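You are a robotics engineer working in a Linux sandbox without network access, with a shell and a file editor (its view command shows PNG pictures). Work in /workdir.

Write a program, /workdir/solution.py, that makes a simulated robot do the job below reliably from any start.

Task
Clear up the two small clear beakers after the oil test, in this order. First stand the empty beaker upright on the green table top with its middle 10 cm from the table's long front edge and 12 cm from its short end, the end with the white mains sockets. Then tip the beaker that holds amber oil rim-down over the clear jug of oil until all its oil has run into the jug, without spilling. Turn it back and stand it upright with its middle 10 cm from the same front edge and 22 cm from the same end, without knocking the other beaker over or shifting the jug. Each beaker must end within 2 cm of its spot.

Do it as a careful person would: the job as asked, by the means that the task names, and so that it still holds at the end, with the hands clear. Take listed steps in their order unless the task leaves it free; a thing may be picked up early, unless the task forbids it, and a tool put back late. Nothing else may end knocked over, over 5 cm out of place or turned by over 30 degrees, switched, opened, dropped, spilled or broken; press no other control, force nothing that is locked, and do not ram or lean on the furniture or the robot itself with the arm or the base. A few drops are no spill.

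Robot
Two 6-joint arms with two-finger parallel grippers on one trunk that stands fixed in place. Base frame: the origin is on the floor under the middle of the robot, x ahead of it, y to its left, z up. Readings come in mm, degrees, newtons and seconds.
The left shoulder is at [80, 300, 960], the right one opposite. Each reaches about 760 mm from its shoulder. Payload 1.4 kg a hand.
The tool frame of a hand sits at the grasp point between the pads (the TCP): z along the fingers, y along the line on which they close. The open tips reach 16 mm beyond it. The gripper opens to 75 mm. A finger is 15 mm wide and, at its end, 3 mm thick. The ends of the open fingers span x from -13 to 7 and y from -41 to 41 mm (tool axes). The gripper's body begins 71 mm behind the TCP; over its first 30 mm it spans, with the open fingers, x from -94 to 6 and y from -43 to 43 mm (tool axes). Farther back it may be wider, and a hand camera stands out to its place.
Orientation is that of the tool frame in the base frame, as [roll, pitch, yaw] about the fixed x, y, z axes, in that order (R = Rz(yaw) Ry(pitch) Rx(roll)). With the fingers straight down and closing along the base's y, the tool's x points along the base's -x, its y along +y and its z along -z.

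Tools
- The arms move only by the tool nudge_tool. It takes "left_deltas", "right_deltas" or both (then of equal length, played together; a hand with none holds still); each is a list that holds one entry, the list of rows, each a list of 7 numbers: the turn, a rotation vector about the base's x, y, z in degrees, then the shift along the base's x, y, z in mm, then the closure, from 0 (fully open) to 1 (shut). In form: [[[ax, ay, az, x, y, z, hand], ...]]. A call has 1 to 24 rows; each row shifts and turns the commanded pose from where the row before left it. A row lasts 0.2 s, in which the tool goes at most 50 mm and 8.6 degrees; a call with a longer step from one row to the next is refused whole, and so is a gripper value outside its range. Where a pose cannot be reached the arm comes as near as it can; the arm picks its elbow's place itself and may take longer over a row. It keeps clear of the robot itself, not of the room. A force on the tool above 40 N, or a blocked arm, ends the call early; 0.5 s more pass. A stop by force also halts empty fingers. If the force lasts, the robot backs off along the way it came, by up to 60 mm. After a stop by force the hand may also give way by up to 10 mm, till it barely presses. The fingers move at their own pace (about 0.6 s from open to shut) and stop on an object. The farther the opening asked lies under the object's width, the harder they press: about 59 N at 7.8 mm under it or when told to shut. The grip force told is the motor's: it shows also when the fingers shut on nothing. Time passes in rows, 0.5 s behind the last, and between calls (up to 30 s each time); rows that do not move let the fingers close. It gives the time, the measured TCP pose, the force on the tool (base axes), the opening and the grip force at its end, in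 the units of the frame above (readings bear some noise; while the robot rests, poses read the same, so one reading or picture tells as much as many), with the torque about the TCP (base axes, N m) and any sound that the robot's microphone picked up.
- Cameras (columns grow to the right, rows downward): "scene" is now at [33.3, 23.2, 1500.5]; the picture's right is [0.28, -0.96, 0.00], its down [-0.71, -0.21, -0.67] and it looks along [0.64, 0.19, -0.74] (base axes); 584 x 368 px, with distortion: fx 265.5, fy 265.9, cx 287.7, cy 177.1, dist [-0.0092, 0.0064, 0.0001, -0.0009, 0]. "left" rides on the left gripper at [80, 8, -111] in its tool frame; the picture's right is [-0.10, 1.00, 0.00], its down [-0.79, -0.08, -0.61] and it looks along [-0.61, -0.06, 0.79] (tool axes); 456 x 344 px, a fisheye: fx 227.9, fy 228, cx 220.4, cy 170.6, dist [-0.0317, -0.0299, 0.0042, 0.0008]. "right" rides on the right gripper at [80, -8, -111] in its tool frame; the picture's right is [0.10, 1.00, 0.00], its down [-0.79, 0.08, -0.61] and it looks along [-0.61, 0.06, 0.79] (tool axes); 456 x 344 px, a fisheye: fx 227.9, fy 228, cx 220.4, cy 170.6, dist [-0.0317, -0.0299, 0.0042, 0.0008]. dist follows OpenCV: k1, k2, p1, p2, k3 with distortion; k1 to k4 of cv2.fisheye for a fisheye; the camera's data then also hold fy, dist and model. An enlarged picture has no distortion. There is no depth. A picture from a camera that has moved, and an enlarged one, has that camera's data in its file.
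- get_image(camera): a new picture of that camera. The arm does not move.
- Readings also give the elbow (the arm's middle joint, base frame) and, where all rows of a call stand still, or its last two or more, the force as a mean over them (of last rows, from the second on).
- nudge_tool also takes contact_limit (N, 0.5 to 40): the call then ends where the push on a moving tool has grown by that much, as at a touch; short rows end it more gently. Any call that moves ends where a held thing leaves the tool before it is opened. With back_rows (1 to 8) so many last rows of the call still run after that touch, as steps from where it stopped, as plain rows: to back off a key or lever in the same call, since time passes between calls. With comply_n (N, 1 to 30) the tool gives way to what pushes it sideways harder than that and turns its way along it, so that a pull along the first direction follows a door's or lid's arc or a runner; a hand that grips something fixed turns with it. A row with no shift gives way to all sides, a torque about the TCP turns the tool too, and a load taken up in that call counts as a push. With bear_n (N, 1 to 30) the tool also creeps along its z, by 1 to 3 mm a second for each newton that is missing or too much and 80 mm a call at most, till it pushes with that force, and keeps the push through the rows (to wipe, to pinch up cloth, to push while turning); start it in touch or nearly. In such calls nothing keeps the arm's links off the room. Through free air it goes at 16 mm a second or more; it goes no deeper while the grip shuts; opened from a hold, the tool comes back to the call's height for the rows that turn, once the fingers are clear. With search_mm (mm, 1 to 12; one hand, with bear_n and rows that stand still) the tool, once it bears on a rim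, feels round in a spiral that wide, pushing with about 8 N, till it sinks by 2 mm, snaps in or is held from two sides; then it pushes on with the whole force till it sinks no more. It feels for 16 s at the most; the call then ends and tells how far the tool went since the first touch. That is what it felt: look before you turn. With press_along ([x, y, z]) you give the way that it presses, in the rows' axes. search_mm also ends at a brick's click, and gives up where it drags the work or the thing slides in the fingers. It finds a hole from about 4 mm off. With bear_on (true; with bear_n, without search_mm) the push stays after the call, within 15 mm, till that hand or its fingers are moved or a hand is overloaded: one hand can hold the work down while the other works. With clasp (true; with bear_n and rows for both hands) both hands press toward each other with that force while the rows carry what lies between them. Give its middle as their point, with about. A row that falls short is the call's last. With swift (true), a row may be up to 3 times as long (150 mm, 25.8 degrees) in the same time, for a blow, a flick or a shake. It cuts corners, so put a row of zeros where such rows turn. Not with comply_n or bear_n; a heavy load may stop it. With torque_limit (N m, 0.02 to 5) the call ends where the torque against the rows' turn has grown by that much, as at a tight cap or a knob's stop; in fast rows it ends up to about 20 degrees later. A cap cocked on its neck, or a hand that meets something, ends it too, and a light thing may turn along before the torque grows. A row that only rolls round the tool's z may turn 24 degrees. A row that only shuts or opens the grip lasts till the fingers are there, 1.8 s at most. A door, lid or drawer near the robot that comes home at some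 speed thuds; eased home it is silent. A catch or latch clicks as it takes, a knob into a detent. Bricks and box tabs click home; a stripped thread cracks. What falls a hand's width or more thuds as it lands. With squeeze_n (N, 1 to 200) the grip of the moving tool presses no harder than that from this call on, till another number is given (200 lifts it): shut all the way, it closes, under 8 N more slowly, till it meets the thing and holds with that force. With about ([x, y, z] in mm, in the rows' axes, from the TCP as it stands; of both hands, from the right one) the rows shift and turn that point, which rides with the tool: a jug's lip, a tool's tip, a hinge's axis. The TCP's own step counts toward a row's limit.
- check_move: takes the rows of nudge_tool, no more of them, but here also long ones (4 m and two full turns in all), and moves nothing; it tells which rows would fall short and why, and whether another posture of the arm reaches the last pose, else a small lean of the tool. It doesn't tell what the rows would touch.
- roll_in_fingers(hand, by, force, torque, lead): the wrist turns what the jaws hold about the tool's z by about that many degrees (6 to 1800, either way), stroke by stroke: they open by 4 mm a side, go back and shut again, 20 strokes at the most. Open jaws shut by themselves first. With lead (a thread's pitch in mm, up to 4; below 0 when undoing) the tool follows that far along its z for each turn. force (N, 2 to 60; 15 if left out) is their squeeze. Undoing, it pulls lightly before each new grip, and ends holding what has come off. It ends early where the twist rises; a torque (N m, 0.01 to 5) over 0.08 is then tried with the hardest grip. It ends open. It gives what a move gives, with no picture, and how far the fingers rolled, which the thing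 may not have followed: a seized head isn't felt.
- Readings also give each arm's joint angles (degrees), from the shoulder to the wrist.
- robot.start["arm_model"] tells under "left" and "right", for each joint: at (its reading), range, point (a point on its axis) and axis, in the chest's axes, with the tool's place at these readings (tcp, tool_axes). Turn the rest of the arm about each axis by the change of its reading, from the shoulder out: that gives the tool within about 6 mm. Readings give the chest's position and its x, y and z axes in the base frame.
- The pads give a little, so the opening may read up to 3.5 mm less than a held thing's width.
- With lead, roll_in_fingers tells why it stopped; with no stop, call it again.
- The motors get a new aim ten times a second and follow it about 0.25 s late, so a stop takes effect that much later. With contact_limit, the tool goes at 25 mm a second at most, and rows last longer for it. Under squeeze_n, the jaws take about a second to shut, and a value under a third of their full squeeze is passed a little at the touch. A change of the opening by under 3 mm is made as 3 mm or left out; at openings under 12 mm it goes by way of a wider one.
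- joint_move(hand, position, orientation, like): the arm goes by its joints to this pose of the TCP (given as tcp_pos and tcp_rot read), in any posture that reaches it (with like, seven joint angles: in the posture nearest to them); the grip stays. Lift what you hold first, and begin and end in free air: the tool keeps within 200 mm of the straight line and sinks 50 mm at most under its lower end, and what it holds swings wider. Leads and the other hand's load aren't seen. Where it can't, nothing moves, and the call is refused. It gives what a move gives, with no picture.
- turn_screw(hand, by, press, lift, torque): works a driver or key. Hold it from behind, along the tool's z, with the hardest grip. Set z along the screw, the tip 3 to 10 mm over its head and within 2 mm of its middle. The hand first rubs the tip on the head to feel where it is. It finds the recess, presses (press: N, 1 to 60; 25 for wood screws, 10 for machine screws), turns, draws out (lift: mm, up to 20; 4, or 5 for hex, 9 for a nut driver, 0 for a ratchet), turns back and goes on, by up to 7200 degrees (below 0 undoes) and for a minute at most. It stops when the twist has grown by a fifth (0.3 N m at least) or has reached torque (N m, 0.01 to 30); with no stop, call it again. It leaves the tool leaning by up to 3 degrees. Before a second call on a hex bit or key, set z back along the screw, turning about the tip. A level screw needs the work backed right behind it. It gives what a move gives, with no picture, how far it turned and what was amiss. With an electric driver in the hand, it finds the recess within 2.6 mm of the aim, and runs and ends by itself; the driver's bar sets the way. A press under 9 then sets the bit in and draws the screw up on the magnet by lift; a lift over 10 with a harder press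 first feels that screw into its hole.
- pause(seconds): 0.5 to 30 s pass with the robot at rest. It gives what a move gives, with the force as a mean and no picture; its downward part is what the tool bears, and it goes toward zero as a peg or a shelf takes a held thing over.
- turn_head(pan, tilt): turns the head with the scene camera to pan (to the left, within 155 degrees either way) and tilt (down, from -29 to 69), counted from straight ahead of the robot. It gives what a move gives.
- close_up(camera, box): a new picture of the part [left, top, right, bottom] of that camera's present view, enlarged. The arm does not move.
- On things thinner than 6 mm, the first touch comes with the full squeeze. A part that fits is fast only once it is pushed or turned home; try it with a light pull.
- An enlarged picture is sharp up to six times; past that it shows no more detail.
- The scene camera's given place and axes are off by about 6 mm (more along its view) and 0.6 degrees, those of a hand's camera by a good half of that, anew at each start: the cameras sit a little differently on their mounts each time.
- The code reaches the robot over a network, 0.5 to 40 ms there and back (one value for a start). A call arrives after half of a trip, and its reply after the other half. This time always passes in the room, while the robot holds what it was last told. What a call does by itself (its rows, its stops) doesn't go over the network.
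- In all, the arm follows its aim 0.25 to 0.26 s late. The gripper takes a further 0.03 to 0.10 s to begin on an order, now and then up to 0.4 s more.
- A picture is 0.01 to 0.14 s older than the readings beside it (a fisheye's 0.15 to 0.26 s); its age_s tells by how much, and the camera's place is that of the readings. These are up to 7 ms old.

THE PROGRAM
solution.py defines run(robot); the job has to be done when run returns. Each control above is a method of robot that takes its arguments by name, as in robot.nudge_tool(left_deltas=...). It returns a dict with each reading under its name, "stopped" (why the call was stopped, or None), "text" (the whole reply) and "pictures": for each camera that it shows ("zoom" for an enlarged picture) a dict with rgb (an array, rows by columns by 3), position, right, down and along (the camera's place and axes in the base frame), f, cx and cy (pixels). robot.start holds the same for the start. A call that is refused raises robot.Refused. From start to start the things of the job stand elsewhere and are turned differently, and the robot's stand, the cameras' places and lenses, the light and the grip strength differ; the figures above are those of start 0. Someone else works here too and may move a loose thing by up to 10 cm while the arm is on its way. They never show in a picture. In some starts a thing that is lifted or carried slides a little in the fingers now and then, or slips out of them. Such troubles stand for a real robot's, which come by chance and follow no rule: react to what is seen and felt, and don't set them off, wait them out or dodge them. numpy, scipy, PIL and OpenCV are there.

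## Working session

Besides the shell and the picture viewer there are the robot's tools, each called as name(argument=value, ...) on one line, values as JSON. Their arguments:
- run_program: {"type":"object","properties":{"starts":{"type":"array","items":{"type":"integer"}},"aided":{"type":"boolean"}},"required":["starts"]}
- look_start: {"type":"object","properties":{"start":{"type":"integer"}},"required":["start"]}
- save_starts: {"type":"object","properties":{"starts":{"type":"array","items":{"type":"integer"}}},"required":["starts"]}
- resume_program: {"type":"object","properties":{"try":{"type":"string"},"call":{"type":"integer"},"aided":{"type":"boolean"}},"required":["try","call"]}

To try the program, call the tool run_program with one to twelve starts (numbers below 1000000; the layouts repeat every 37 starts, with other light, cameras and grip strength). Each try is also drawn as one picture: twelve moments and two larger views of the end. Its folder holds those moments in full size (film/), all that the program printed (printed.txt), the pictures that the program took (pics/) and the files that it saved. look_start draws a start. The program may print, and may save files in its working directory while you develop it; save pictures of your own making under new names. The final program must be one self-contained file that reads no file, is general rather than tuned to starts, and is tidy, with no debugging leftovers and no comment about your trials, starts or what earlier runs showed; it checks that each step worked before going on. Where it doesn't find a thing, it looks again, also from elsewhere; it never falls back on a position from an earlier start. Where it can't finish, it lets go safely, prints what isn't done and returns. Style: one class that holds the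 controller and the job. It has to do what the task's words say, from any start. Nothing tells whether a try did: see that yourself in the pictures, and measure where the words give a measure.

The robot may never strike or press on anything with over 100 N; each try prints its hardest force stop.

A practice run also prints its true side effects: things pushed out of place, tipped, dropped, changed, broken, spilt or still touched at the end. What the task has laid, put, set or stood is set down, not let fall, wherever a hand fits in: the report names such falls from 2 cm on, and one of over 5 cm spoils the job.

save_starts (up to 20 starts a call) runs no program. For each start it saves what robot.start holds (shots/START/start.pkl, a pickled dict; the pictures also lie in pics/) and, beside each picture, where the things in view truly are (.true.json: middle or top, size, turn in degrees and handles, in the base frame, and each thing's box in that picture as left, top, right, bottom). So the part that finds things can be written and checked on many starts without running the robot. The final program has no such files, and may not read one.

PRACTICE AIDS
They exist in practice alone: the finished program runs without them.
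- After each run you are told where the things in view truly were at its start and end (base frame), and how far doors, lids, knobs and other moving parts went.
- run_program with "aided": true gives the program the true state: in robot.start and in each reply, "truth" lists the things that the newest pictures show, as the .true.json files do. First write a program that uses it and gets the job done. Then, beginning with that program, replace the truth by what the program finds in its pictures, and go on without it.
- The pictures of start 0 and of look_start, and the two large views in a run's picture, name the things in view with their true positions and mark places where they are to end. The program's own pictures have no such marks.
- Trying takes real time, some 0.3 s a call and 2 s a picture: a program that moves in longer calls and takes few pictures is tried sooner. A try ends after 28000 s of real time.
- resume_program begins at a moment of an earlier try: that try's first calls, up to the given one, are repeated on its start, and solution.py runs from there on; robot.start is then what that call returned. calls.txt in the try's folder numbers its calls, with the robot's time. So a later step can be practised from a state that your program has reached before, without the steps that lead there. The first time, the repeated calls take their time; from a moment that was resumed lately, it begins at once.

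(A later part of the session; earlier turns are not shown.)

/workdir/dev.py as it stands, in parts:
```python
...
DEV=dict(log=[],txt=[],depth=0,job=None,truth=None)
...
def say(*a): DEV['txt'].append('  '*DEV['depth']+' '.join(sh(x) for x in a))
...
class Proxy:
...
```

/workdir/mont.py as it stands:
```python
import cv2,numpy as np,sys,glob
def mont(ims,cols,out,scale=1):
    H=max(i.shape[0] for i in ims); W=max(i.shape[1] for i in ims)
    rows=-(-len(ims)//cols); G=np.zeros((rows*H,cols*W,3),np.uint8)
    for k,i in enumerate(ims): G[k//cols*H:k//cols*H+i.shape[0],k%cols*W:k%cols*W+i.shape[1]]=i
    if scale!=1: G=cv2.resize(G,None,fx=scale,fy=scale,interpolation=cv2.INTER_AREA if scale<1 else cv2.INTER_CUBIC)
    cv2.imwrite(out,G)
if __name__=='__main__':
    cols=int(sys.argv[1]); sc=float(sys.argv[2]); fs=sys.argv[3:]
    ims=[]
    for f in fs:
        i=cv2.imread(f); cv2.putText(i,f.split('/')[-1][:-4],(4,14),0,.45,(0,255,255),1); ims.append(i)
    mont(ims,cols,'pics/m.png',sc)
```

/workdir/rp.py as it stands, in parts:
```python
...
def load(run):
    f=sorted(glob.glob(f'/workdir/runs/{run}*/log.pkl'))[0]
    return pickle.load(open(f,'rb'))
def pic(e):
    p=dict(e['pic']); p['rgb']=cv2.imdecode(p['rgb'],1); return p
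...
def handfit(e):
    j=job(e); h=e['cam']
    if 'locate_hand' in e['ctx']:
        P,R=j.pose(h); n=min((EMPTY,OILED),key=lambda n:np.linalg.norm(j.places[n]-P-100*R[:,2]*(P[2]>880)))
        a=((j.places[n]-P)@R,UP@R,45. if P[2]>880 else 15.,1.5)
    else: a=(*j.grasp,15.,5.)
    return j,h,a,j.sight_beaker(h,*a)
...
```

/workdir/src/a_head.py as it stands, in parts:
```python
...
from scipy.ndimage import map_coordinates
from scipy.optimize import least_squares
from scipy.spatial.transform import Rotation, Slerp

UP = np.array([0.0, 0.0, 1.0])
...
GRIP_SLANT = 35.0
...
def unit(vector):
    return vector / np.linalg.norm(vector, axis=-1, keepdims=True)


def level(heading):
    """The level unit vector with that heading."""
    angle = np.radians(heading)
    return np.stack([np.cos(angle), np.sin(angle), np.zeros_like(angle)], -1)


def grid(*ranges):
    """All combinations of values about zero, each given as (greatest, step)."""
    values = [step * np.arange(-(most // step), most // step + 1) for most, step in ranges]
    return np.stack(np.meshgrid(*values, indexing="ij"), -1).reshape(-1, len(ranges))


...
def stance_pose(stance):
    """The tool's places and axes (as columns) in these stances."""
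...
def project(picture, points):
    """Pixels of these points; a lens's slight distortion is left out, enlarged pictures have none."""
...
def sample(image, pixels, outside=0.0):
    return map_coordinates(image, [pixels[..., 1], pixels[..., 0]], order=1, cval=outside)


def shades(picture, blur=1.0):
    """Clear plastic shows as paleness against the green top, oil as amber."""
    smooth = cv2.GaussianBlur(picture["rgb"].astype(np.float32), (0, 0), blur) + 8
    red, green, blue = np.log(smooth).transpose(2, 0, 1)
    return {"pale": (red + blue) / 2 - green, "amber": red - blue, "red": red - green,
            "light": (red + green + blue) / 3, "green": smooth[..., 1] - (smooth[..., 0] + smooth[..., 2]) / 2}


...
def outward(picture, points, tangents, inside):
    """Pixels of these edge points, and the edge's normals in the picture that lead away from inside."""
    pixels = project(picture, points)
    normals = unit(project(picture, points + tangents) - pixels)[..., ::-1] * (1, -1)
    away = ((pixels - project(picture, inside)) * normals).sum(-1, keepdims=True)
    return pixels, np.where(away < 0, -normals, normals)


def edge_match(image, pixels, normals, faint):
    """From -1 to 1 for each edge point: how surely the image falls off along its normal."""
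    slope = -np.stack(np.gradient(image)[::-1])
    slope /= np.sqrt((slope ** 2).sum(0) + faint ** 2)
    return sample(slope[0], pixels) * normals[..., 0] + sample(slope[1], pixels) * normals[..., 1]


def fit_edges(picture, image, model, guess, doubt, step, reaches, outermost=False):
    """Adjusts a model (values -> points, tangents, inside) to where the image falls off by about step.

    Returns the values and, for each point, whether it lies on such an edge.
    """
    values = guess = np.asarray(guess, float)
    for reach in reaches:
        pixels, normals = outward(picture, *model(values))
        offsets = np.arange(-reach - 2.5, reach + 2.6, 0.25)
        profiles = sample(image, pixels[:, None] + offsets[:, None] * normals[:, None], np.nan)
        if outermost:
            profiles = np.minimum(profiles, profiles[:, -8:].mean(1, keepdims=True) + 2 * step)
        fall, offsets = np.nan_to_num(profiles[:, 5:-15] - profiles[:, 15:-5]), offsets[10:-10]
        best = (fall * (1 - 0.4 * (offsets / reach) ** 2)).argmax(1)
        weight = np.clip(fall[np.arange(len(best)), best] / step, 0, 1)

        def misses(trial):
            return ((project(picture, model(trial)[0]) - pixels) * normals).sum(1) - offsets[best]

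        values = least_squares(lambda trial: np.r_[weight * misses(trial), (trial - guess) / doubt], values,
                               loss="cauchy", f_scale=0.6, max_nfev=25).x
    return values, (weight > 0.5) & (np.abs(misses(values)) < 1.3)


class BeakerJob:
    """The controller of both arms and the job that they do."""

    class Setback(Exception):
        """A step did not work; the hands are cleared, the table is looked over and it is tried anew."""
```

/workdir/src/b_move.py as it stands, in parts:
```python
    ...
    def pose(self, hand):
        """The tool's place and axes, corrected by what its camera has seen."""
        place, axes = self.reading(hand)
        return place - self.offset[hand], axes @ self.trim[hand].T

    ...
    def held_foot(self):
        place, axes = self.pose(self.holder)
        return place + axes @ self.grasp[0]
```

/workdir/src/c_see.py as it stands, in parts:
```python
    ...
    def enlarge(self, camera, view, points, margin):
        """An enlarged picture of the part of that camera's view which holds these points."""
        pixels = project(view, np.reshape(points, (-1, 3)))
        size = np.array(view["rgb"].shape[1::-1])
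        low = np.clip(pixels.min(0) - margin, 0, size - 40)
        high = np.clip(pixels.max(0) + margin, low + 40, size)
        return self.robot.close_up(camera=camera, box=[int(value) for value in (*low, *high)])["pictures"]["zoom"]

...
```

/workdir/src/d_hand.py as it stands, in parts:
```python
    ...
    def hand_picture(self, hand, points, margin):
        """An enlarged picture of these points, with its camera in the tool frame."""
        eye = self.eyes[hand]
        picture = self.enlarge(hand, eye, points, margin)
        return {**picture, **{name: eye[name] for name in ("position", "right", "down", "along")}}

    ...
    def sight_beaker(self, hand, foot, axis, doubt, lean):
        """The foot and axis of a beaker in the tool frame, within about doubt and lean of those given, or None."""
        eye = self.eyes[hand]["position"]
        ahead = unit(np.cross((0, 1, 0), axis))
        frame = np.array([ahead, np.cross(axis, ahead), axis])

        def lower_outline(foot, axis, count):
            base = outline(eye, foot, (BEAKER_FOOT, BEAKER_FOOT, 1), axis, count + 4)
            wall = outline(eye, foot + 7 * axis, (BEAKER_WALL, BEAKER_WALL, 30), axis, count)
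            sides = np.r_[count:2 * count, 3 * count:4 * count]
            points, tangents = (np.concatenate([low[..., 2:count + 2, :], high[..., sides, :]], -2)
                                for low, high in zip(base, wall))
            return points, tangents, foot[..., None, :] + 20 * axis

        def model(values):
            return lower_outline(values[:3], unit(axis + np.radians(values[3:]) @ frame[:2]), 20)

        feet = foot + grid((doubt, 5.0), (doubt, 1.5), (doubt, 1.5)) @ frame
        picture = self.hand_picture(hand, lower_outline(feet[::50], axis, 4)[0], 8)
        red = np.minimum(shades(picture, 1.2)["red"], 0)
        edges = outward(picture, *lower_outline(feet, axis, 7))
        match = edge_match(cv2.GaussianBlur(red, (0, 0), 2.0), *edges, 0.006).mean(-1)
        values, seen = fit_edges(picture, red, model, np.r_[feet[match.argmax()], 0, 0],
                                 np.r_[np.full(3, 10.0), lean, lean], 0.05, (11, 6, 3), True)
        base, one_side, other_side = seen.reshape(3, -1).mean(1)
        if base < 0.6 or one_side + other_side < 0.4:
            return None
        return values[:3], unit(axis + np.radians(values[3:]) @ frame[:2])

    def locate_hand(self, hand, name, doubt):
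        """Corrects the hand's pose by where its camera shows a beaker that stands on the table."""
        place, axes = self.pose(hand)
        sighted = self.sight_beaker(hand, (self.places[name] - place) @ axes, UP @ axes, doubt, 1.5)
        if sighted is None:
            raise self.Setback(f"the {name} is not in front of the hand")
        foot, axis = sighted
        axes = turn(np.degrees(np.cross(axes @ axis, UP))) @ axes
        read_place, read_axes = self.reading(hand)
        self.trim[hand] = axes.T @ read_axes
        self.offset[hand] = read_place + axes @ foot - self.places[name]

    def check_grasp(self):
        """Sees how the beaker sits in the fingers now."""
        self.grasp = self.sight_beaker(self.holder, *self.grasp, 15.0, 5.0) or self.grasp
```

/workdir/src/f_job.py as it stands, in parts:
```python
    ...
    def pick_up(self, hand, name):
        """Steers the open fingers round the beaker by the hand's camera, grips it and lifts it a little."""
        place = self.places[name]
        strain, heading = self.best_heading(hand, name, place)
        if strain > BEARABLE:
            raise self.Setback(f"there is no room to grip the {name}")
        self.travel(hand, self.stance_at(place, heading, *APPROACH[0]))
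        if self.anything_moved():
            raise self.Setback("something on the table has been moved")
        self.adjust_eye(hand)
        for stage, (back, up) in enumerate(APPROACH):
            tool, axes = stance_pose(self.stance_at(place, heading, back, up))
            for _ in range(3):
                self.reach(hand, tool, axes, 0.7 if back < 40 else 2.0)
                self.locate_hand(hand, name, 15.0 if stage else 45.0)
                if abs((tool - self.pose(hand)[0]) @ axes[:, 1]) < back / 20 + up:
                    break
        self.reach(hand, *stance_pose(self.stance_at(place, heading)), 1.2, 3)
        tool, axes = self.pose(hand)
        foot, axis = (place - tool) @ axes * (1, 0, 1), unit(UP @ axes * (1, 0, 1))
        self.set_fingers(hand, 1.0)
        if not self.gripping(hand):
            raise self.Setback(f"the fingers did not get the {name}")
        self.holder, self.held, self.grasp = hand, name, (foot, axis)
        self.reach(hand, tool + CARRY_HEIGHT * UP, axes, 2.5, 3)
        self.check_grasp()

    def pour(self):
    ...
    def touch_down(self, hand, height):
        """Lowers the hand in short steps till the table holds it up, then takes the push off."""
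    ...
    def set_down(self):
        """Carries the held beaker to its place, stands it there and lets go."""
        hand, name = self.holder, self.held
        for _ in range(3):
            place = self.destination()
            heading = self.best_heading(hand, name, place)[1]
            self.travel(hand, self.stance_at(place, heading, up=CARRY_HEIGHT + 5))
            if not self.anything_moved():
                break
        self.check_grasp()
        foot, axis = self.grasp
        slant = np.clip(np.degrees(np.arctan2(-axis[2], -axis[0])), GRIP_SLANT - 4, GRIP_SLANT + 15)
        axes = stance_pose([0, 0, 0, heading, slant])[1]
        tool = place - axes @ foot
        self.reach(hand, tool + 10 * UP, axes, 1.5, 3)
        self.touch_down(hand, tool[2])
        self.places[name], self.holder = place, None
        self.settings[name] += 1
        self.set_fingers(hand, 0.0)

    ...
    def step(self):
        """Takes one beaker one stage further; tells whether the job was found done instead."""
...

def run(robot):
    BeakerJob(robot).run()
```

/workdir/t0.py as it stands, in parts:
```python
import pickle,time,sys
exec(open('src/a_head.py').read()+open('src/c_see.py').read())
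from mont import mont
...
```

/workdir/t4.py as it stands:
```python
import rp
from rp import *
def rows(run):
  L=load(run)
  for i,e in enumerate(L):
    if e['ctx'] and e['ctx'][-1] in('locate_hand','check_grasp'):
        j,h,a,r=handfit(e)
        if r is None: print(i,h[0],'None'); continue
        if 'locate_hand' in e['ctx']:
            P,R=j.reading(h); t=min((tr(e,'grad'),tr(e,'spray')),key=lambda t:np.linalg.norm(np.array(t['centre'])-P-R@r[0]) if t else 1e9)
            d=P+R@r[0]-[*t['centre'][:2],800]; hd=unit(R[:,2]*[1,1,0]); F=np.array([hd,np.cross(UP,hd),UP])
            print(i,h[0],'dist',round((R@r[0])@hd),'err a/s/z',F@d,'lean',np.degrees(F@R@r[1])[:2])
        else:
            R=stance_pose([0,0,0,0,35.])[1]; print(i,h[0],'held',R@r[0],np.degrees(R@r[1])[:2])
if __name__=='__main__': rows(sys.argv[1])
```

View /workdir/pics/m.png

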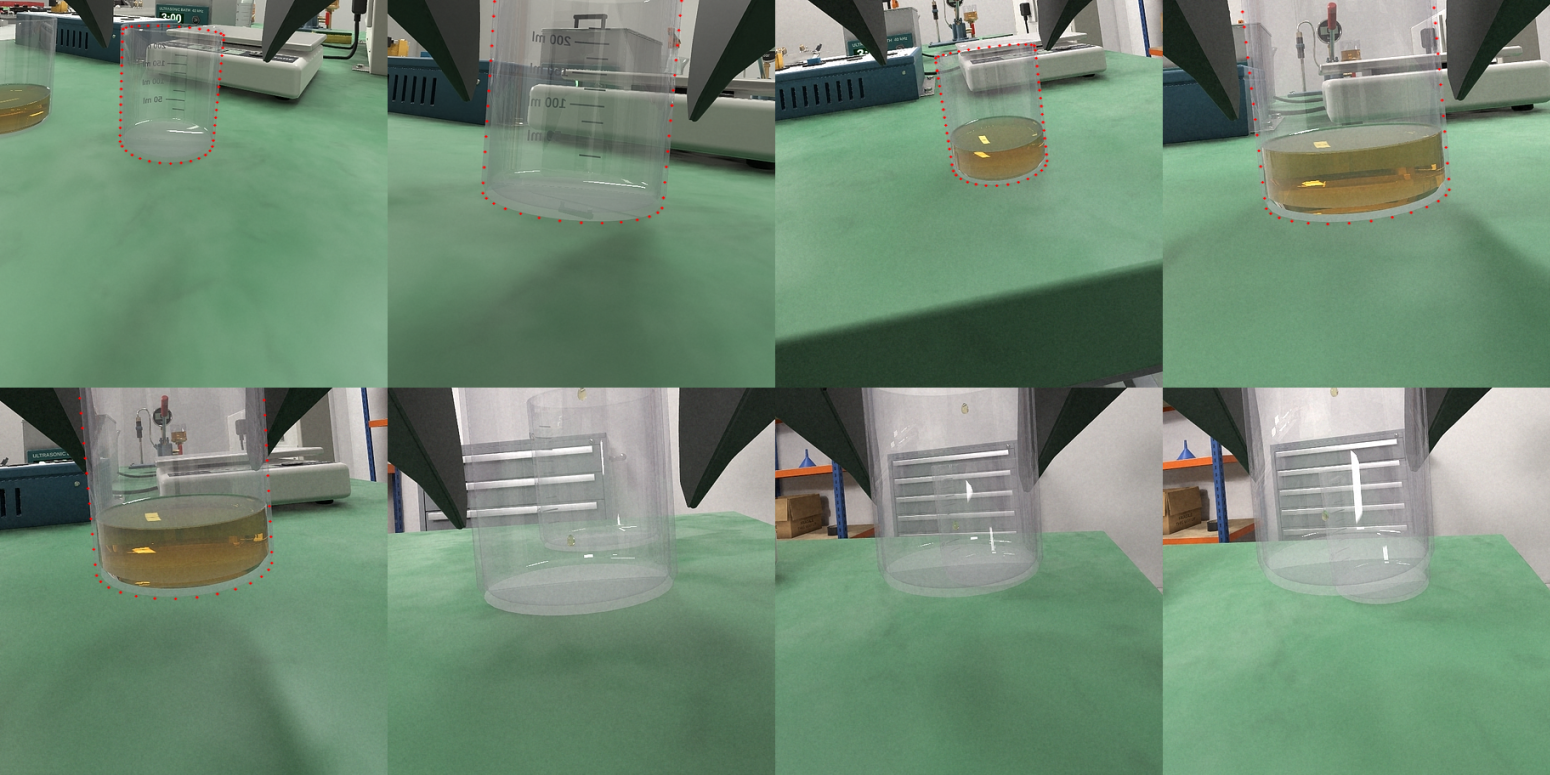

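```bash
cd /workdir && python3 - <<'E'
s=open('src/a_head.py').read()
s=s.replace("(np.abs(misses(values)) < 1.3)","(np.abs(misses(values)) < 0.7 * reaches[-1])")
open('src/a_head.py','w').write(s)
E
cat > t5.py <<'E'
import rp
from rp import *
g=rp.fit_edges; last={}
def spy(*a,**k):
    r=g(*a,**k); last['seen']=r[1]; last['v']=r[0]; last['g']=a[3]; return r
rp.fit_edges=spy
L=load(sys.argv[1])
for i in map(int,sys.argv[2:]):
    j,h,a,r=handfit(L[i]); R=stance_pose([0,0,0,0,35.])[1]
    print(i,r is not None,' '.join(''.join('#' if x else '.' for x in row) for row in last['seen'].reshape(3,-1)),R@last['g'][:3],R@last['v'][:3],last['v'][3:])
E
python3 t5.py 010 13 14 16 25 26 30 38 39 40 42 51 52 54
```

```text
13 True #################### ######...##......... #################### [ 27.1   0.  -46. ] [ 25.8   0.6 -46.8] [1.6 0.1]
14 True #################### .##.......#......### ###############...#. [  5.3   0.  -46.8] [  2.7   0.2 -46. ] [0.7 0.3]
16 False .#######............ ......######........ .......#####........ [  6.1  -0.  -29.4] [  0.5  -0.7 -27.4] [2.5 2.1]
25 True #################### ###########.##...... ######.############# [ 21.8  -1.5 -43.8] [ 21.7  -1.6 -45.2] [1. 1.]
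26 True #################### ##########.....#.... ###############..... [ -5.2   0.  -45.1] [ -6.7   0.8 -43.7] [-1.3 -0.5]
30 True #################### ####.#.............. .........########### [ -4.   -1.  -45.7] [ -7.4  -0.6 -44.4] [-0.1  1. ]
38 False .................... ##.########......... .###############.... [ 41.8   0.3 -54.7] [ 36.1   0.9 -51.8] [-0.3  0.6]
39 False ..........#......... .##....####..#...... ..##############.... [ 27.9   1.2 -51.8] [ 22.    1.6 -49.4] [-0.2  0.9]
40 True #################### ######.............. .............####### [ -4.2   0.  -41.3] [ -2.7  -0.1 -41.8] [-0.3 -0.6]
42 False ..........#####....# ##.............##### #################... [-21.6   6.1 -31.3] [-21.    6.2 -31.6] [-1.7 -1.1]
51 True #################### ######.#####........ .......############# [ 22.4  -0.1 -44.7] [ 17.2  -0.4 -43.3] [-0.  0.]
52 True #################### ########............ ...........######### [ -5.5   0.  -45.3] [ -5.6   0.1 -45.3] [ 0.5 -0.3]
54 False #########........... .................... #################### [  8.6  14.7 -31. ] [  6.1  14.3 -33.5] [6.4 3.2]
```

```bash
cd /workdir && python3 - <<'E'
s=open('src/d_hand.py').read()
s=s.replace('''        red = np.minimum(shades(picture, 1.2)["red"], 0)
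''','''        red = shades(picture, 1.2)["red"]
        red = np.clip(red - np.percentile(red, 25), -0.1, 0.22)
''').replace("*edges, 0.006).mean(-1)","*edges, 0.012) @ np.repeat((2, 1, 1), 7)")
open('src/d_hand.py','w').write(s)
E
python3 t5.py 010 13 14 16 25 26 30 38 39 40 42 51 52 54;  python3 - <<'E'
from rp import *
L=load('010'); ims=[]
for i in(16,38,42,54):
    p=pic(L[i]); red=shades(p,1.2)['red']; red=np.clip(red - np.percentile(red, 25), -0.1, 0.22)
    ims.append(cv2.cvtColor(((red+.1)*790).astype('u1')[::-1,::-1],8))
mont(ims,4,'pics/m.png',.8)
E
```

```text
13 True #################### ######...##......... #################### [ 27.1   0.  -46. ] [ 25.    0.8 -46.2] [ 1.1 -0. ]
14 True #################### ##...............### #################### [  5.3   0.  -46.8] [  2.5  -0.3 -46.4] [1.5 0.5]
16 False ################..#. ..................## #........##......... [ -3.9   1.4 -42.9] [  2.2  -0.5 -46.7] [2.6 0.5]
25 True ..################## ###########.##...... ##########.......... [ 26.8  -1.5 -46.8] [ 15.9   0.7 -42.6] [ 0.  -0.7]
26 True #################### ##########.......... #################... [ -5.2   0.  -45.1] [ -6.3   0.6 -44.2] [-0.8 -0.3]
30 True #################### #####............... .........########### [ -4.   -1.  -45.7] [ -7.7  -0.7 -44.1] [-0.2  1.2]
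38 True #################### #####..###.......... ........############ [ 31.7   0.3 -41.2] [ 30.5   0.2 -41.3] [0.  0.3]
39 True #################### #####....#.......... .........########### [ 17.9   1.2 -38.3] [ 18.    1.2 -38.4] [0.3 0.2]
40 True #################### ######.............. .............####### [ -4.2   0.  -41.3] [ -2.6  -0.1 -41.9] [-0.3 -0.7]
42 True #################### ####................ ..............###### [ -0.9   0.1 -40.4] [ -2.9  -0.  -41.5] [ 3.  -0.5]
51 True #################### ######.#####........ .......############# [ 17.4  -0.  -43.2] [ 17.2  -0.4 -43.3] [-0.   0.1]
52 True #################### ########............ ...........######### [ -5.5   0.  -45.3] [ -5.7   0.  -45.3] [ 0.5 -0.2]
54 False ######...######..... .................... .................... [  3.7 -10.6 -52.2] [ -9.4  -3.6 -46.1] [-0.6 -5.2]
```

View /workdir/pics/m.png

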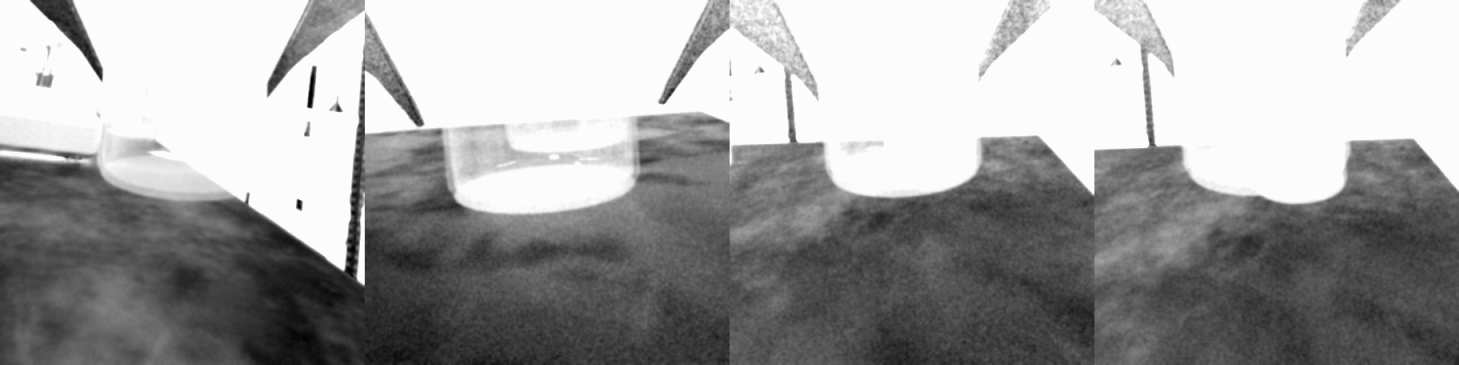

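```bash
cd /workdir && python3 - <<'E'
s=open('src/a_head.py').read()
old=s[s.index("def fit_edges"):s.index("class BeakerJob")]
s=s.replace(old,'''def fit_edges(picture, image, model, guess, doubt, step, reaches, outermost=False):
    """Adjusts a model (values -> points, tangents, inside) to where the image falls off by about step.

    Returns the values and, for each point, whether it lies on such an edge.
    """
    values = guess = np.asarray(guess, float)
    stiffness = np.diag(np.broadcast_to(2.0 / np.asarray(doubt), guess.shape) ** 2)
    for reach in reaches:
        pixels, normals = outward(picture, *model(values))
        offsets = np.arange(-reach - 2.5, reach + 2.6, 0.25)
        profiles = sample(image, pixels[:, None] + offsets[:, None] * normals[:, None], np.nan)
        if outermost:
            profiles = np.minimum(profiles, profiles[:, -8:].mean(1, keepdims=True) + 2 * step)
        fall, offsets = np.nan_to_num(profiles[:, 5:-15] - profiles[:, 15:-5]), offsets[10:-10]
        best = (fall * (1 - 0.4 * (offsets / reach) ** 2)).argmax(1)
        clear = np.clip(fall[np.arange(len(best)), best] / step, 0, 1)
        slopes = np.array([((project(picture, model(values + nudge)[0]) - pixels) * normals).sum(1)
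                           for nudge in np.eye(len(values))])
        change = np.zeros(len(values))
        for scale in np.geomspace(reach, reach / 4, 8):
            weighted = slopes * clear ** 2 / (1 + ((change @ slopes - offsets[best]) / scale) ** 2) ** 2
            change = np.linalg.solve(weighted @ slopes.T + stiffness,
                                     weighted @ offsets[best] + stiffness @ (guess - values))
        values = values + change
    return values, (clear > 0.5) & (np.abs(change @ slopes - offsets[best]) < 0.7 * reach)


''').replace("from scipy.optimize import least_squares\n","")
open('src/a_head.py','w').write(s)
s=open('src/d_hand.py').read()
old=s[s.index("        feet = foot + grid("):s.index("    def locate_hand")]
s=s.replace(old,'''        feet = foot + grid(*zip(doubt, (5.0, 1.5, 1.5))) @ frame
        picture = self.hand_picture(hand, lower_outline(feet[::7], axis, 4)[0], 12)
        red = shades(picture, 1.2)["red"]
        red = np.clip(red - np.percentile(red, 25), -0.1, 0.26)
        edges = outward(picture, *lower_outline(feet, axis, 7))
        match = edge_match(cv2.GaussianBlur(red, (0, 0), 2.0), *edges, 0.012) @ np.repeat((2, 1, 1), 7)
        guess = np.r_[frame @ feet[match.argmax()], 0, 0]
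        values, seen = fit_edges(picture, red, model, guess, np.r_[np.minimum(doubt, 8), lean], 0.05, (11, 6, 3), True)
        base, one_side, other_side = seen.reshape(3, -1).mean(1)
        if base < 0.7 or one_side + other_side < 0.15:
            return None
        return values[:3] @ frame, unit(axis + np.radians(values[3:]) @ frame[:2])

''').replace("return lower_outline(values[:3], unit(","return lower_outline(values[:3] @ frame, unit(")
s=s.replace("UP @ axes, doubt, 1.5)","UP @ axes, [doubt] * 3, (2, 2))").replace("*self.grasp, 15.0, 5.0)","*self.grasp, (10, 0.5, 18), (3, 0.3))")
open('src/d_hand.py','w').write(s)
s=open('rp.py').read()
s=s.replace("45. if P[2]>880 else 15.,1.5)","[45. if P[2]>880 else 15.]*3,(2,2))").replace("a=(*j.grasp,15.,5.)","a=(*j.grasp,(10,.5,18),(3,.3))")
open('rp.py','w').write(s)
s=open('t5.py').read().replace("R@last['g'][:3],R@last['v'][:3]","last['g'][:3],last['v'][:3]")
open('t5.py','w').write(s)
s=open('src/f_job.py').read()
old=s[s.index("        self.check_grasp()\n        foot, axis = self.grasp"):s.index("        self.touch_down(hand, tool[2])")]
s=s.replace(old,'''        for height in (15, 9):
            self.check_grasp()
            foot, axis = self.grasp
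            slant = np.clip(np.degrees(np.arctan2(-axis[2], -axis[0])), GRIP_SLANT - 4, GRIP_SLANT + 15)
            axes = stance_pose([0, 0, 0, heading, slant])[1]
            tool = place - axes @ foot
            self.reach(hand, tool + height * UP, axes, 1.5, 3)
''')
open('src/f_job.py','w').write(s)
s=open('dev.py').read()
s=s.replace("def run(robot):\n    j=",'''_reach=BeakerJob.reach
def reach(s,h,*a):
    _reach(s,h,*a)
    if DEV['stack'][-1:]==['pour'] and abs((s.pose(h)[1]@s.grasp[1])[2])<.9: peek(s,h)
def peek(s,h):
    DEV['stack'].append('peek'); s.robot.get_image(camera=h); s.enlarge('scene',s.view,[s.places['jug']+d for d in([-130,0,0],[0,160,250],[0,-160,250],[130,0,300])],2); DEV['stack'].pop()
    P,R=s.pose(h); t=[t for t in DEV['truth'] or [] if t['name']=='spray beaker']; jg=[t for t in DEV['truth'] or [] if t['name']=='oil jug']
    if t and jg:
        a=R@s.grasp[1]; J=np.array(jg[0]['centre'])-14*level(float(jg[0]['yaw'])); J[2]=800
        say('PEEK tilt',float(np.degrees(np.arccos(a[2]))),t[0]['tilt'],'true-plan',(np.array(t[0]['centre'])-J)-(s.held_foot()+40*a-s.places['jug']),'dir',unit(a*[1,1,0]))
BeakerJob.reach=reach
def pause(s,seconds):
    j=DEV['job']; peek(j,j.holder); r=s.r.pause(seconds=seconds); peek(j,j.holder); return r
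Proxy.pause=pause
def run(robot):
    j=''')
open('dev.py','w').write(s)
E
python3 t4.py 010; ./mk.sh
```

```text
7 r dist 86 err a/s/z [ 7.9 10.6 18.5] lean [-0.8  0.2]
8 r dist 62 err a/s/z [-7.  11.5 26. ] lean [-8.5  0.2]
9 r dist 39 err a/s/z [-4.7  8.3 22.7] lean [-6.6  0.5]
10 r dist 41 err a/s/z [-1.8  6.1 22.2] lean [-6.8  0.6]
11 r dist 44 err a/s/z [ 0.2  6.  21.6] lean [-6.4  1. ]
12 r dist 30 err a/s/z [ 1.5  7.9 20.7] lean [-6.6  0.9]
13 r dist 30 err a/s/z [ 1.6  8.1 21.2] lean [-6.8  1.1]
14 r held [  3.    0.1 -46.5] [1.5 0. ]
16 r held [  3.2  -0.  -46.8] [1.8 0.1]
22 l dist 85 err a/s/z [ 2.5 -9.   5.5] lean [-0.1  1.5]
23 l dist 72 err a/s/z [ 2.6 -7.4  7.7] lean [-5.2  2.5]
24 l dist 41 err a/s/z [ 3.2 -5.7  5.5] lean [-1.7  3. ]
25 l dist 24 err a/s/z [ 3.5 -6.1  5.8] lean [-1.9  2.9]
26 l held [ -6.3   0.4 -44.3] [-0.2  0. ]
30 l held [ -6.8  -0.  -44.8] [-0.5 -0.3]
36 l dist 104 err a/s/z [10.8 -3.1  3. ] lean [-1.3  1.8]
37 l dist 72 err a/s/z [10.9 -2.9  5.6] lean [-3.2  0.5]
38 l dist 31 err a/s/z [ 9.8 -3.5  5.7] lean [-1.   0.3]
39 l dist 19 err a/s/z [10.  -3.6  5.7] lean [-0.9  0.3]
40 l held [ -2.7  -0.2 -41.8] [-0.6 -0.1]
42 l held [ -2.8  -0.  -40.5] [-3.1 -0.3]
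48 l dist 96 err a/s/z [ 9.3 -1.8  4.9] lean [-1.   0.3]
49 l dist 75 err a/s/z [10.4 -3.2  7. ] lean [-3.9  0.3]
50 l dist 31 err a/s/z [ 9.9 -3.4  5.7] lean [-1.1  0.3]
51 l dist 18 err a/s/z [ 9.5 -4.1  5.7] lean [-1.1  0.3]
52 l held [ -5.6  -0.  -45.2] [ 0.4 -0. ]
54 l None
918 solution.py
```

run_program(starts=[37,45,44,50,62,67,71,56], aided=true)

```text
start 37: the program ran to its end; ended at 272 s after 184 calls; force stops 0; side effects: none; picture: runs/011_start37/film.png
truly, at the start (base frame, mm): graduated beaker middle [519.0, 4.0, 840.0], turned -49.0 degrees; green table top top [500.0, 50.0, 800.0], turned -90.0 degrees; spray beaker middle [447.0, 114.0, 840.0], turned 157.0 degrees; oil jug middle [510.0, 357.0, 872.0], turned -61.0 degrees; tare key middle [688.0, -146.0, 842.0], slid to -0.0 (shut 0.0, open 2.0); parts scale middle [772.0, -100.0, 829.0], turned -90.0 degrees; socket latch button middle [750.0, 285.0, 883.0], slid to -0.0 (shut 0.0, open 4.0)
truly, at the end (base frame, mm): graduated beaker middle [442.0, 19.0, 840.0], turned -46.0 degrees; green table top top [500.0, 50.0, 800.0], turned -90.0 degrees; spray beaker middle [447.0, 114.0, 840.0], turned 157.0 degrees; oil jug middle [510.0, 357.0, 872.0], turned -61.0 degrees
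truly, parts that move: tare key slides from 0 (shut) to 2 (open) mm: -0 at the start, -0 to -0 on the way, -0 at the end; socket latch button slides from 0 (shut) to 4 (open) mm: -0 at the start, -0 to -0 on the way, -0 at the end; power key slides from 0 (shut) to 2 (open) mm: -0 at the start, -0 to -0 on the way, -0 at the end; test key slides from 0 (shut) to 2 (open) mm: -0 at the start, -0 to -0 on the way, -0 at the end; ohm key slides from 0 (shut) to 2 (open) mm: -0 at the start, -0 to -0 on the way, -0 at the end
Trying anew: something on the table has been moved.
Trying anew: the empty beaker is not in front of the hand.
Trying anew: the empty beaker is not in front of the hand.
Trying anew: the empty beaker is not in front of the hand.
Trying anew: the empty beaker is not in front of the hand.
Trying anew: the empty beaker is not in front of the hand.
Trying anew: the empty beaker is not in front of the hand.
Trying anew: the empty beaker is not in front of the hand.
Trying anew: the empty beaker is not in front of the hand.
Trying anew: the empty beaker is not in front of the hand.
Trying anew: the empty beaker is not in front of the hand.
Trying anew: the empty beaker is not in front of the hand.
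Trying anew: the empty beaker is not in front of the hand.
Trying anew: the empty beaker is not in front of the hand.
Traceback (most recent call last):
  File "solution.py", line 916, in run
    try: j.run()
         ~~~~~^^
  File "solution.py", line 843, in run
    self.give_up()
    ~~~~~~~~~~~~^^
  File "solution.py", line 833, in give_up
    print("Not done: " + ("; ".join(undone + ["the oil is not poured"] * self.oil_left) or "the last check") + ".")
                                             ~~~~~~~~~~~~~~~~~~~~~~~~~~^~~~~~~~~~~~~~~
TypeError: can't multiply sequence by non-int of type 'numpy.bool'

start 45: the program ran to its end; ended at 180 s after 145 calls; force stops 0; side effects: none; picture: runs/011_start45/film.png
truly, at the start (base frame, mm): graduated beaker middle [438.0, -134.0, 840.0], turned 16.0 degrees; green table top top [601.0, 106.0, 800.0], turned -135.0 degrees; spray beaker middle [490.0, 50.0, 840.0], turned -53.0 degrees; oil jug middle [625.0, 108.0, 872.0], turned -28.0 degrees; tare key middle [595.0, -165.0, 842.0], slid to -0.0 (shut 0.0, open 2.0); parts scale middle [687.0, -192.0, 829.0], turned -135.0 degrees; lead tester plug middle [751.0, -465.0, 910.0], turned 135.0 degrees; lead tester cord middle [822.0, -318.0, 812.0]
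truly, at the end (base frame, mm): graduated beaker middle [413.0, -57.0, 840.0], turned 1.0 degrees; green table top top [601.0, 106.0, 800.0], turned -135.0 degrees; spray beaker middle [484.0, 7.0, 840.0], turned -62.0 degrees; oil jug middle [625.0, 108.0, 872.0], turned -28.0 degrees
truly, parts that move: tare key slides from 0 (shut) to 2 (open) mm: -0 at the start, -0 to -0 on the way, -0 at the end; power key slides from 0 (shut) to 2 (open) mm: -0 at the start, -0 to -0 on the way, -0 at the end; ohm key slides from 0 (shut) to 2 (open) mm: -0 at the start, -0 to -0 on the way, -0 at the end; test key slides from 0 (shut) to 2 (open) mm: -0 at the start, -0 to -0 on the way, -0 at the end; socket latch button slides from 0 (shut) to 4 (open) mm: -0 at the start, -0 to -0 on the way, -0 at the end
Done: the oil is poured and both beakers stand on their spots.

start 44: the program ran to its end; ended at 158 s after 123 calls; force stops 0; side effects: none; picture: runs/011_start44/film.png
truly, at the start (base frame, mm): graduated beaker middle [507.0, -143.0, 840.0], turned 47.0 degrees; green table top top [500.0, 50.0, 800.0], turned -90.0 degrees; spray beaker middle [458.0, 15.0, 840.0], turned -118.0 degrees; oil jug middle [504.0, 210.0, 872.0], turned -138.0 degrees; tare key middle [688.0, -146.0, 842.0], slid to -0.0 (shut 0.0, open 2.0); parts scale middle [772.0, -100.0, 829.0], turned -90.0 degrees; socket latch button middle [750.0, 285.0, 883.0], slid to -0.0 (shut 0.0, open 4.0)
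truly, at the end (base frame, mm): graduated beaker middle [484.0, -195.0, 840.0], turned 35.0 degrees; green table top top [500.0, 50.0, 800.0], turned -90.0 degrees; spray beaker middle [485.0, -104.0, 840.0], turned -178.0 degrees; oil jug middle [503.0, 214.0, 872.0], turned -142.0 degrees
truly, parts that move: tare key slides from 0 (shut) to 2 (open) mm: -0 at the start, -0 to -0 on the way, -0 at the end; socket latch button slides from 0 (shut) to 4 (open) mm: -0 at the start, -0 to -0 on the way, -0 at the end; power key slides from 0 (shut) to 2 (open) mm: -0 at the start, -0 to -0 on the way, -0 at the end; test key slides from 0 (shut) to 2 (open) mm: -0 at the start, -0 to -0 on the way, -0 at the end; ohm key slides from 0 (shut) to 2 (open) mm: -0 at the start, -0 to -0 on the way, -0 at the end
Done: the oil is poured and both beakers stand on their spots.

start 50: the program ran to its end; ended at 251 s after 194 calls; force stops 0; side effects: none; picture: runs/011_start50/film.png
truly, at the start (base frame, mm): graduated beaker middle [539.0, -281.0, 840.0], turned -180.0 degrees; green table top top [500.0, 0.0, 800.0], turned -90.0 degrees; spray beaker middle [477.0, -128.0, 840.0], turned 93.0 degrees; oil jug middle [519.0, 59.0, 872.0], turned -123.0 degrees; socket latch button middle [750.0, 235.0, 883.0], slid to -0.0 (shut 0.0, open 4.0); power key middle [758.0, 56.0, 863.0], slid to -0.0 (shut 0.0, open 2.0)
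truly, at the end (base frame, mm): graduated beaker middle [484.0, -243.0, 840.0], turned -104.0 degrees; green table top top [500.0, 0.0, 800.0], turned -90.0 degrees; spray beaker middle [484.0, -151.0, 840.0], turned 86.0 degrees; oil jug middle [519.0, 59.0, 872.0], turned -123.0 degrees
truly, parts that move: socket latch button slides from 0 (shut) to 4 (open) mm: -0 at the start, -0 to -0 on the way, -0 at the end; power key slides from 0 (shut) to 2 (open) mm: -0 at the start, -0 to -0 on the way, -0 at the end; tare key slides from 0 (shut) to 2 (open) mm: -0 at the start, -0 to -0 on the way, -0 at the end; test key slides from 0 (shut) to 2 (open) mm: -0 at the start, -0 to -0 on the way, -0 at the end; ohm key slides from 0 (shut) to 2 (open) mm: -0 at the start, -0 to -0 on the way, -0 at the end
Trying anew: the empty beaker is not in front of the hand.
Trying anew: the empty beaker is not in front of the hand.
Trying anew: the empty beaker is not in front of the hand.
Done: the oil is poured and both beakers stand on their spots.

start 62: the program ran to its end; ended at 169 s after 124 calls; force stops 0; side effects: oil jug was pushed out of place; picture: runs/011_start62/film.png
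truly, at the start (base frame, mm): graduated beaker middle [500.0, -211.0, 840.0], turned -90.0 degrees; green table top top [450.0, 50.0, 800.0], turned -90.0 degrees; spray beaker middle [445.0, -107.0, 840.0], turned -72.0 degrees; oil jug middle [459.0, 83.0, 872.0], turned -123.0 degrees; tare key middle [638.0, -146.0, 842.0], slid to -0.0 (shut 0.0, open 2.0); socket latch button middle [700.0, 285.0, 883.0], slid to -0.0 (shut 0.0, open 4.0); test key middle [708.0, 161.0, 863.0], slid to -0.0 (shut 0.0, open 2.0); power key middle [708.0, 106.0, 863.0], slid to -0.0 (shut 0.0, open 2.0); parts scale middle [722.0, -100.0, 829.0], turned -90.0 degrees; ohm key middle [757.0, 132.0, 863.0], slid to -0.0 (shut 0.0, open 2.0)
truly, at the end (base frame, mm): graduated beaker middle [426.0, -191.0, 840.0], turned -54.0 degrees; green table top top [450.0, 50.0, 800.0], turned -90.0 degrees; spray beaker middle [428.0, -101.0, 840.0], turned -71.0 degrees; oil jug middle [527.0, 133.0, 872.0], turned 153.0 degrees
truly, parts that move: tare key slides from 0 (shut) to 2 (open) mm: -0 at the start, -0 to -0 on the way, -0 at the end; socket latch button slides from 0 (shut) to 4 (open) mm: -0 at the start, -0 to -0 on the way, -0 at the end; test key slides from 0 (shut) to 2 (open) mm: -0 at the start, -0 to -0 on the way, -0 at the end; power key slides from 0 (shut) to 2 (open) mm: -0 at the start, -0 to -0 on the way, -0 at the end; ohm key slides from 0 (shut) to 2 (open) mm: -0 at the start, -0 to -0 on the way, -0 at the end
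Trying anew: the left hand did not get where it should.
Done: the oil is poured and both beakers stand on their spots.

start 67: the program ran to its end; ended at 156 s after 118 calls; force stops 0; side effects: none; picture: runs/011_start67/film.png
truly, at the start (base frame, mm): graduated beaker middle [437.0, -95.0, 840.0], turned -58.0 degrees; green table top top [530.0, 35.0, 800.0], turned -135.0 degrees; spray beaker middle [464.0, 37.0, 840.0], turned -130.0 degrees; oil jug middle [628.0, 133.0, 872.0], turned -170.0 degrees; tare key middle [525.0, -236.0, 842.0], slid to -0.0 (shut 0.0, open 2.0); parts scale middle [616.0, -263.0, 829.0], turned -135.0 degrees; lead tester plug middle [680.0, -536.0, 910.0], turned 135.0 degrees; lead tester cord middle [751.0, -389.0, 812.0]; power key middle [752.0, -107.0, 863.0], slid to -0.0 (shut 0.0, open 2.0); ohm key middle [805.0, -124.0, 863.0], slid to -0.0 (shut 0.0, open 2.0)
truly, at the end (base frame, mm): graduated beaker middle [341.0, -130.0, 840.0], turned -116.0 degrees; green table top top [530.0, 35.0, 800.0], turned -135.0 degrees; spray beaker middle [413.0, -54.0, 840.0], turned 135.0 degrees; oil jug middle [628.0, 133.0, 872.0], turned -170.0 degrees
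truly, parts that move: tare key slides from 0 (shut) to 2 (open) mm: -0 at the start, -0 to -0 on the way, -0 at the end; power key slides from 0 (shut) to 2 (open) mm: -0 at the start, -0 to -0 on the way, -0 at the end; ohm key slides from 0 (shut) to 2 (open) mm: -0 at the start, -0 to -0 on the way, -0 at the end; test key slides from 0 (shut) to 2 (open) mm: -0 at the start, -0 to -0 on the way, -0 at the end; socket latch button slides from 0 (shut) to 4 (open) mm: -0 at the start, -0 to -0 on the way, -0 at the end
Done: the oil is poured and both beakers stand on their spots.

start 71: the program ran to its end; ended at 198 s after 152 calls; force stops 0; side effects: none; picture: runs/011_start71/film.png
truly, at the start (base frame, mm): graduated beaker middle [608.0, -57.0, 840.0], turned -60.0 degrees; green table top top [600.0, -50.0, 800.0], turned -90.0 degrees; spray beaker middle [554.0, 98.0, 840.0], turned 39.0 degrees; oil jug middle [601.0, 254.0, 872.0], turned 12.0 degrees; tare key middle [788.0, -246.0, 842.0], slid to -0.0 (shut 0.0, open 2.0)
truly, at the end (base frame, mm): graduated beaker middle [583.0, -288.0, 840.0], turned -73.0 degrees; green table top top [600.0, -50.0, 800.0], turned -90.0 degrees; spray beaker middle [580.0, -194.0, 840.0], turned -60.0 degrees; oil jug middle [601.0, 254.0, 872.0], turned 12.0 degrees
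truly, parts that move: tare key slides from 0 (shut) to 2 (open) mm: -0 at the start, -0 to -0 on the way, -0 at the end; power key slides from 0 (shut) to 2 (open) mm: -0 at the start, -0 to -0 on the way, -0 at the end; test key slides from 0 (shut) to 2 (open) mm: -0 at the start, -0 to -0 on the way, -0 at the end; ohm key slides from 0 (shut) to 2 (open) mm: -0 at the start, -0 to -0 on the way, -0 at the end; socket latch button slides from 0 (shut) to 4 (open) mm: -0 at the start, -0 to -0 on the way, -0 at the end
Done: the oil is poured and both beakers stand on their spots.

start 56: the program ran to its end; ended at 145 s after 110 calls; force stops 0; side effects: none; picture: runs/011_start56/film.png
truly, at the start (base frame, mm): graduated beaker middle [496.0, -265.0, 840.0], turned -81.0 degrees; green table top top [500.0, 50.0, 800.0], turned -90.0 degrees; spray beaker middle [459.0, -102.0, 840.0], turned -14.0 degrees; oil jug middle [524.0, 72.0, 872.0], turned 21.0 degrees; tare key middle [688.0, -146.0, 842.0], slid to -0.0 (shut 0.0, open 2.0); socket latch button middle [750.0, 285.0, 883.0], slid to -0.0 (shut 0.0, open 4.0); test key middle [758.0, 161.0, 863.0], slid to -0.0 (shut 0.0, open 2.0); power key middle [758.0, 106.0, 863.0], slid to -0.0 (shut 0.0, open 2.0); parts scale middle [772.0, -100.0, 829.0], turned -90.0 degrees; ohm key middle [807.0, 132.0, 863.0], slid to -0.0 (shut 0.0, open 2.0)
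truly, at the end (base frame, mm): graduated beaker middle [480.0, -201.0, 840.0], turned -6.0 degrees; spray beaker middle [482.0, -101.0, 840.0], turned 22.0 degrees; oil jug middle [524.0, 72.0, 872.0], turned 21.0 degrees
truly, parts that move: tare key slides from 0 (shut) to 2 (open) mm: -0 at the start, -0 to -0 on the way, -0 at the end; socket latch button slides from 0 (shut) to 4 (open) mm: -0 at the start, -0 to -0 on the way, -0 at the end; test key slides from 0 (shut) to 2 (open) mm: -0 at the start, -0 to -0 on the way, -0 at the end; power key slides from 0 (shut) to 2 (open) mm: -0 at the start, -0 to -0 on the way, -0 at the end; ohm key slides from 0 (shut) to 2 (open) mm: -0 at the start, -0 to -0 on the way, -0 at the end
Done: the oil is poured and both beakers stand on their spots.
```

```bash
cd /workdir && for s in 45 44 50 62 67 71 56; do echo $s $(grep PEEK runs/011_start$s/dev.txt | head -2| cut -c8-); done; for s in 37 50; do grep -B4 'RAISE.*front' runs/011_start$s/dev.txt | grep '#' | head -4 | cut -c1-60; done; grep -h 'adjust_eye None' runs/011*/dev.txt | cut -c20- | sort -u | tr '\n' ' '
```

```text
45 tilt 44.42 45 true-plan [3.9, -4.2, -1.5] dir [0.37, 0.93, 0.0] tilt 120.59 120 true-plan [5.0, -3.7, -4.1] dir [0.64, 0.77, -0.0]
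44 tilt 45.45 49 true-plan [4.9, 5.4, -1.3] dir [-0.14, -0.99, 0.0] tilt 129.87 132 true-plan [-6.3, -3.6, 1.0] dir [-0.12, -0.99, -0.0]
50 tilt 43.99 43 true-plan [-3.8, -2.5, 5.5] dir [-0.29, -0.96, 0.0] tilt 130.28 130 true-plan [-3.1, -7.6, -0.6] dir [-0.32, -0.95, -0.0]
62 tilt 44.41 45 true-plan [-0.6, 1.8, 11.2] dir [-0.15, -0.99, 0.0] tilt 135.02 134 true-plan [-11.4, -14.4, 14.3] dir [-0.27, -0.96, -0.0]
67 tilt 44.57 46 true-plan [7.1, 2.8, -2.7] dir [-0.24, -0.97, 0.0] tilt 115.55 116 true-plan [2.7, 7.4, -5.7] dir [0.06, -1.0, -0.0]
71 tilt 44.28 47 true-plan [1.9, 2.4, -6.4] dir [0.07, -1.0, 0.0] tilt 130.24 133 true-plan [5.3, 1.1, -4.4] dir [0.09, -1.0, -0.0]
56 tilt 45.24 46 true-plan [-5.6, -2.2, 4.4] dir [0.59, 0.81, 0.0] tilt 130.55 129 true-plan [-7.4, 10.9, 0.7] dir [0.55, 0.83, -0.0]
    # 12 right G[446.0, 14.0] z[800.0, 880.0] t0 S[447.0, 11
    # 19 right G[442.0, 19.0] z[800.0, 880.0] t0 S[447.0, 11
    # 25 right G[442.0, 19.0] z[800.0, 880.0] t0 S[447.0, 11
    # 31 right G[442.0, 19.0] z[800.0, 880.0] t0 S[447.0, 11
    # 20 right G[488.0, -242.0] z[800.0, 880.0] t0 S[477.0, 
    # 21 right G[488.0, -242.0] z[800.0, 880.0] t0 S[477.0, 
    # 26 right G[488.0, -242.0] z[800.0, 880.0] t0 S[477.0, 
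    # 27 right G[488.0, -242.0] z[800.0, 880.0] t0 S[477.0, 
 [77.5, -7.4, -103.3]0.87 0.1s  [78.2, 6.7, -107.9]0.93 0.1s  [78.6, 9.4, -107.5]0.97 0.1s  [78.7, 9.4, -107.8]0.93 0.1s  [78.8, 7.0, -106.8]0.96 0.1s  [78.8, 7.0, -106.8]0.97 0.1s  [80.5, -6.8, -112.6]0.96 0.1s  [81.1, 9.1, -107.0]0.97 0.1s  [81.8, 8.4, -111.9]0.79 0.1s  [81.9, 6.0, -103.7]0.97 0.1s  [82.1, -6.7, -107.4]0.97 0.1s  [83.2, -11.6, -113.1]0.78 0.1s  [83.3, -11.7, -113.5]0.76 0.1s  [83.4, -8.1, -113.4]0.96 0.1s  [83.9, 12.4, -115.6]0.85 0.1s  [88.0, -7.0, -111.0]0.97 0.1s 
```

```bash
cd /workdir && python3 t5.py 011_start37 12 19; python3 t5.py 011_start50 20 21; python3 - <<'E'
from rp import *
A=load('011_start37');B=load('011_start50'); ims=[]
for e in(A[11],A[12],A[19],B[21]): ims.append(pic(e)['rgb'][::-1,::-1,::-1])
for e in(A[11],A[12],A[19],B[21]):
    red=shades(pic(e),1.2)['red']; red=np.clip(red - np.percentile(red, 25), -0.1, 0.26)
    ims.append(cv2.cvtColor(((red+.1)*700).astype('u1')[::-1,::-1],8))
mont(ims,4,'pics/m.png',.75)
E
grep -A22 '# 8 ' runs/011_start37/dev.txt | grep -v '^ *>' | cut -c1-130
```

```text
12 False ....##.............. .................... ....#.#..########... [ 62.1  -1.5 -43.7] [ 62.5  -2.  -43.1] [-0.   0.2]
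19 False ...#................ .................... ##########.......... [ 60.7  -0.3 -43.2] [ 60.5   0.2 -43.2] [ 0. -0.]
20 False ....##..........#... ......###........... .......###.....##... [ -5.1   0.3 -29.6] [ -7.3   0.3 -29. ] [ 0. -0.]
21 False .......############# ######.#######..###. ...................# [ 133.2   -5.3 -139.2] [ 132.4   -5.2 -138.6] [-0.3 -0.1]
  # 8 scene G[446.0, 14.0] z[800.0, 880.0] t0 S[447.0, 114.0] z[800.0, 880.0] t0 O[510.0, 357.0] z[800.0, 945.0] t0
  < vessels [502.1, 358.1]0.92/0.88
  < vessels [445.8, 2.4]1.00/0.95 [445.8, 102.3]1.00/0.94 [464.5, -232.6]0.36/0.48 [409.0, -230.5]0.27/0.42 [409.3, -107.2]0.36/0.
< survey (0.00,0.79) j[502.1, 358.1][690.7, 125.0] e[445.8, 2.4][334.8, 68.8] o[445.8, 102.3][434.8, 68.8] corner [376.9, -332.2, 
< best_hand right  0.0s
  < route [200.9, -556.2, 1043.6, -59.3, 50.0] [364.7, -226.1, 1043.6, 40.4, 42.5] [364.7, -226.1, 1010.0, 40.4, 42.5] [428.4, -96
  . r 13 [137.5, 277.1, 0.0] -> [334.0, -281.8, 1043.9] op 74.90 F [-2.6, -0.1, -2.4] t 27.20
  . r 13 [94.4, 185.7, -138.9] -> [435.9, -97.0, 913.5] op 74.90 F [-1.0, -0.9, 1.5] t 30.30
    # 9 scene G[446.0, 14.0] z[800.0, 880.0] t0 S[447.0, 114.0] z[800.0, 880.0] t0 O[510.0, 357.0] z[800.0, 945.0] t0
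    < vessels [502.2, 358.2]0.86/0.87
    < vessels [445.9, 2.4]1.00/0.94 [445.6, 102.3]1.00/0.94 [422.5, -135.9]0.44/0.46 [481.6, -165.8]0.38/0.45 [409.0, -230.4]0.30/
  < anything_moved False j[502.1, 358.1][690.7, 125.0] e[445.8, 2.4][334.8, 68.8] o[445.8, 102.3][434.8, 68.8] corner [376.9, -332
    # 10 right G[446.0, 14.0] z[800.0, 880.0] t0 S[447.0, 114.0] z[800.0, 880.0] t0 O[510.0, 357.0] z[800.0, 945.0] t0
  < adjust_eye None [83.3, -11.7, -113.5]0.76 0.1s
```

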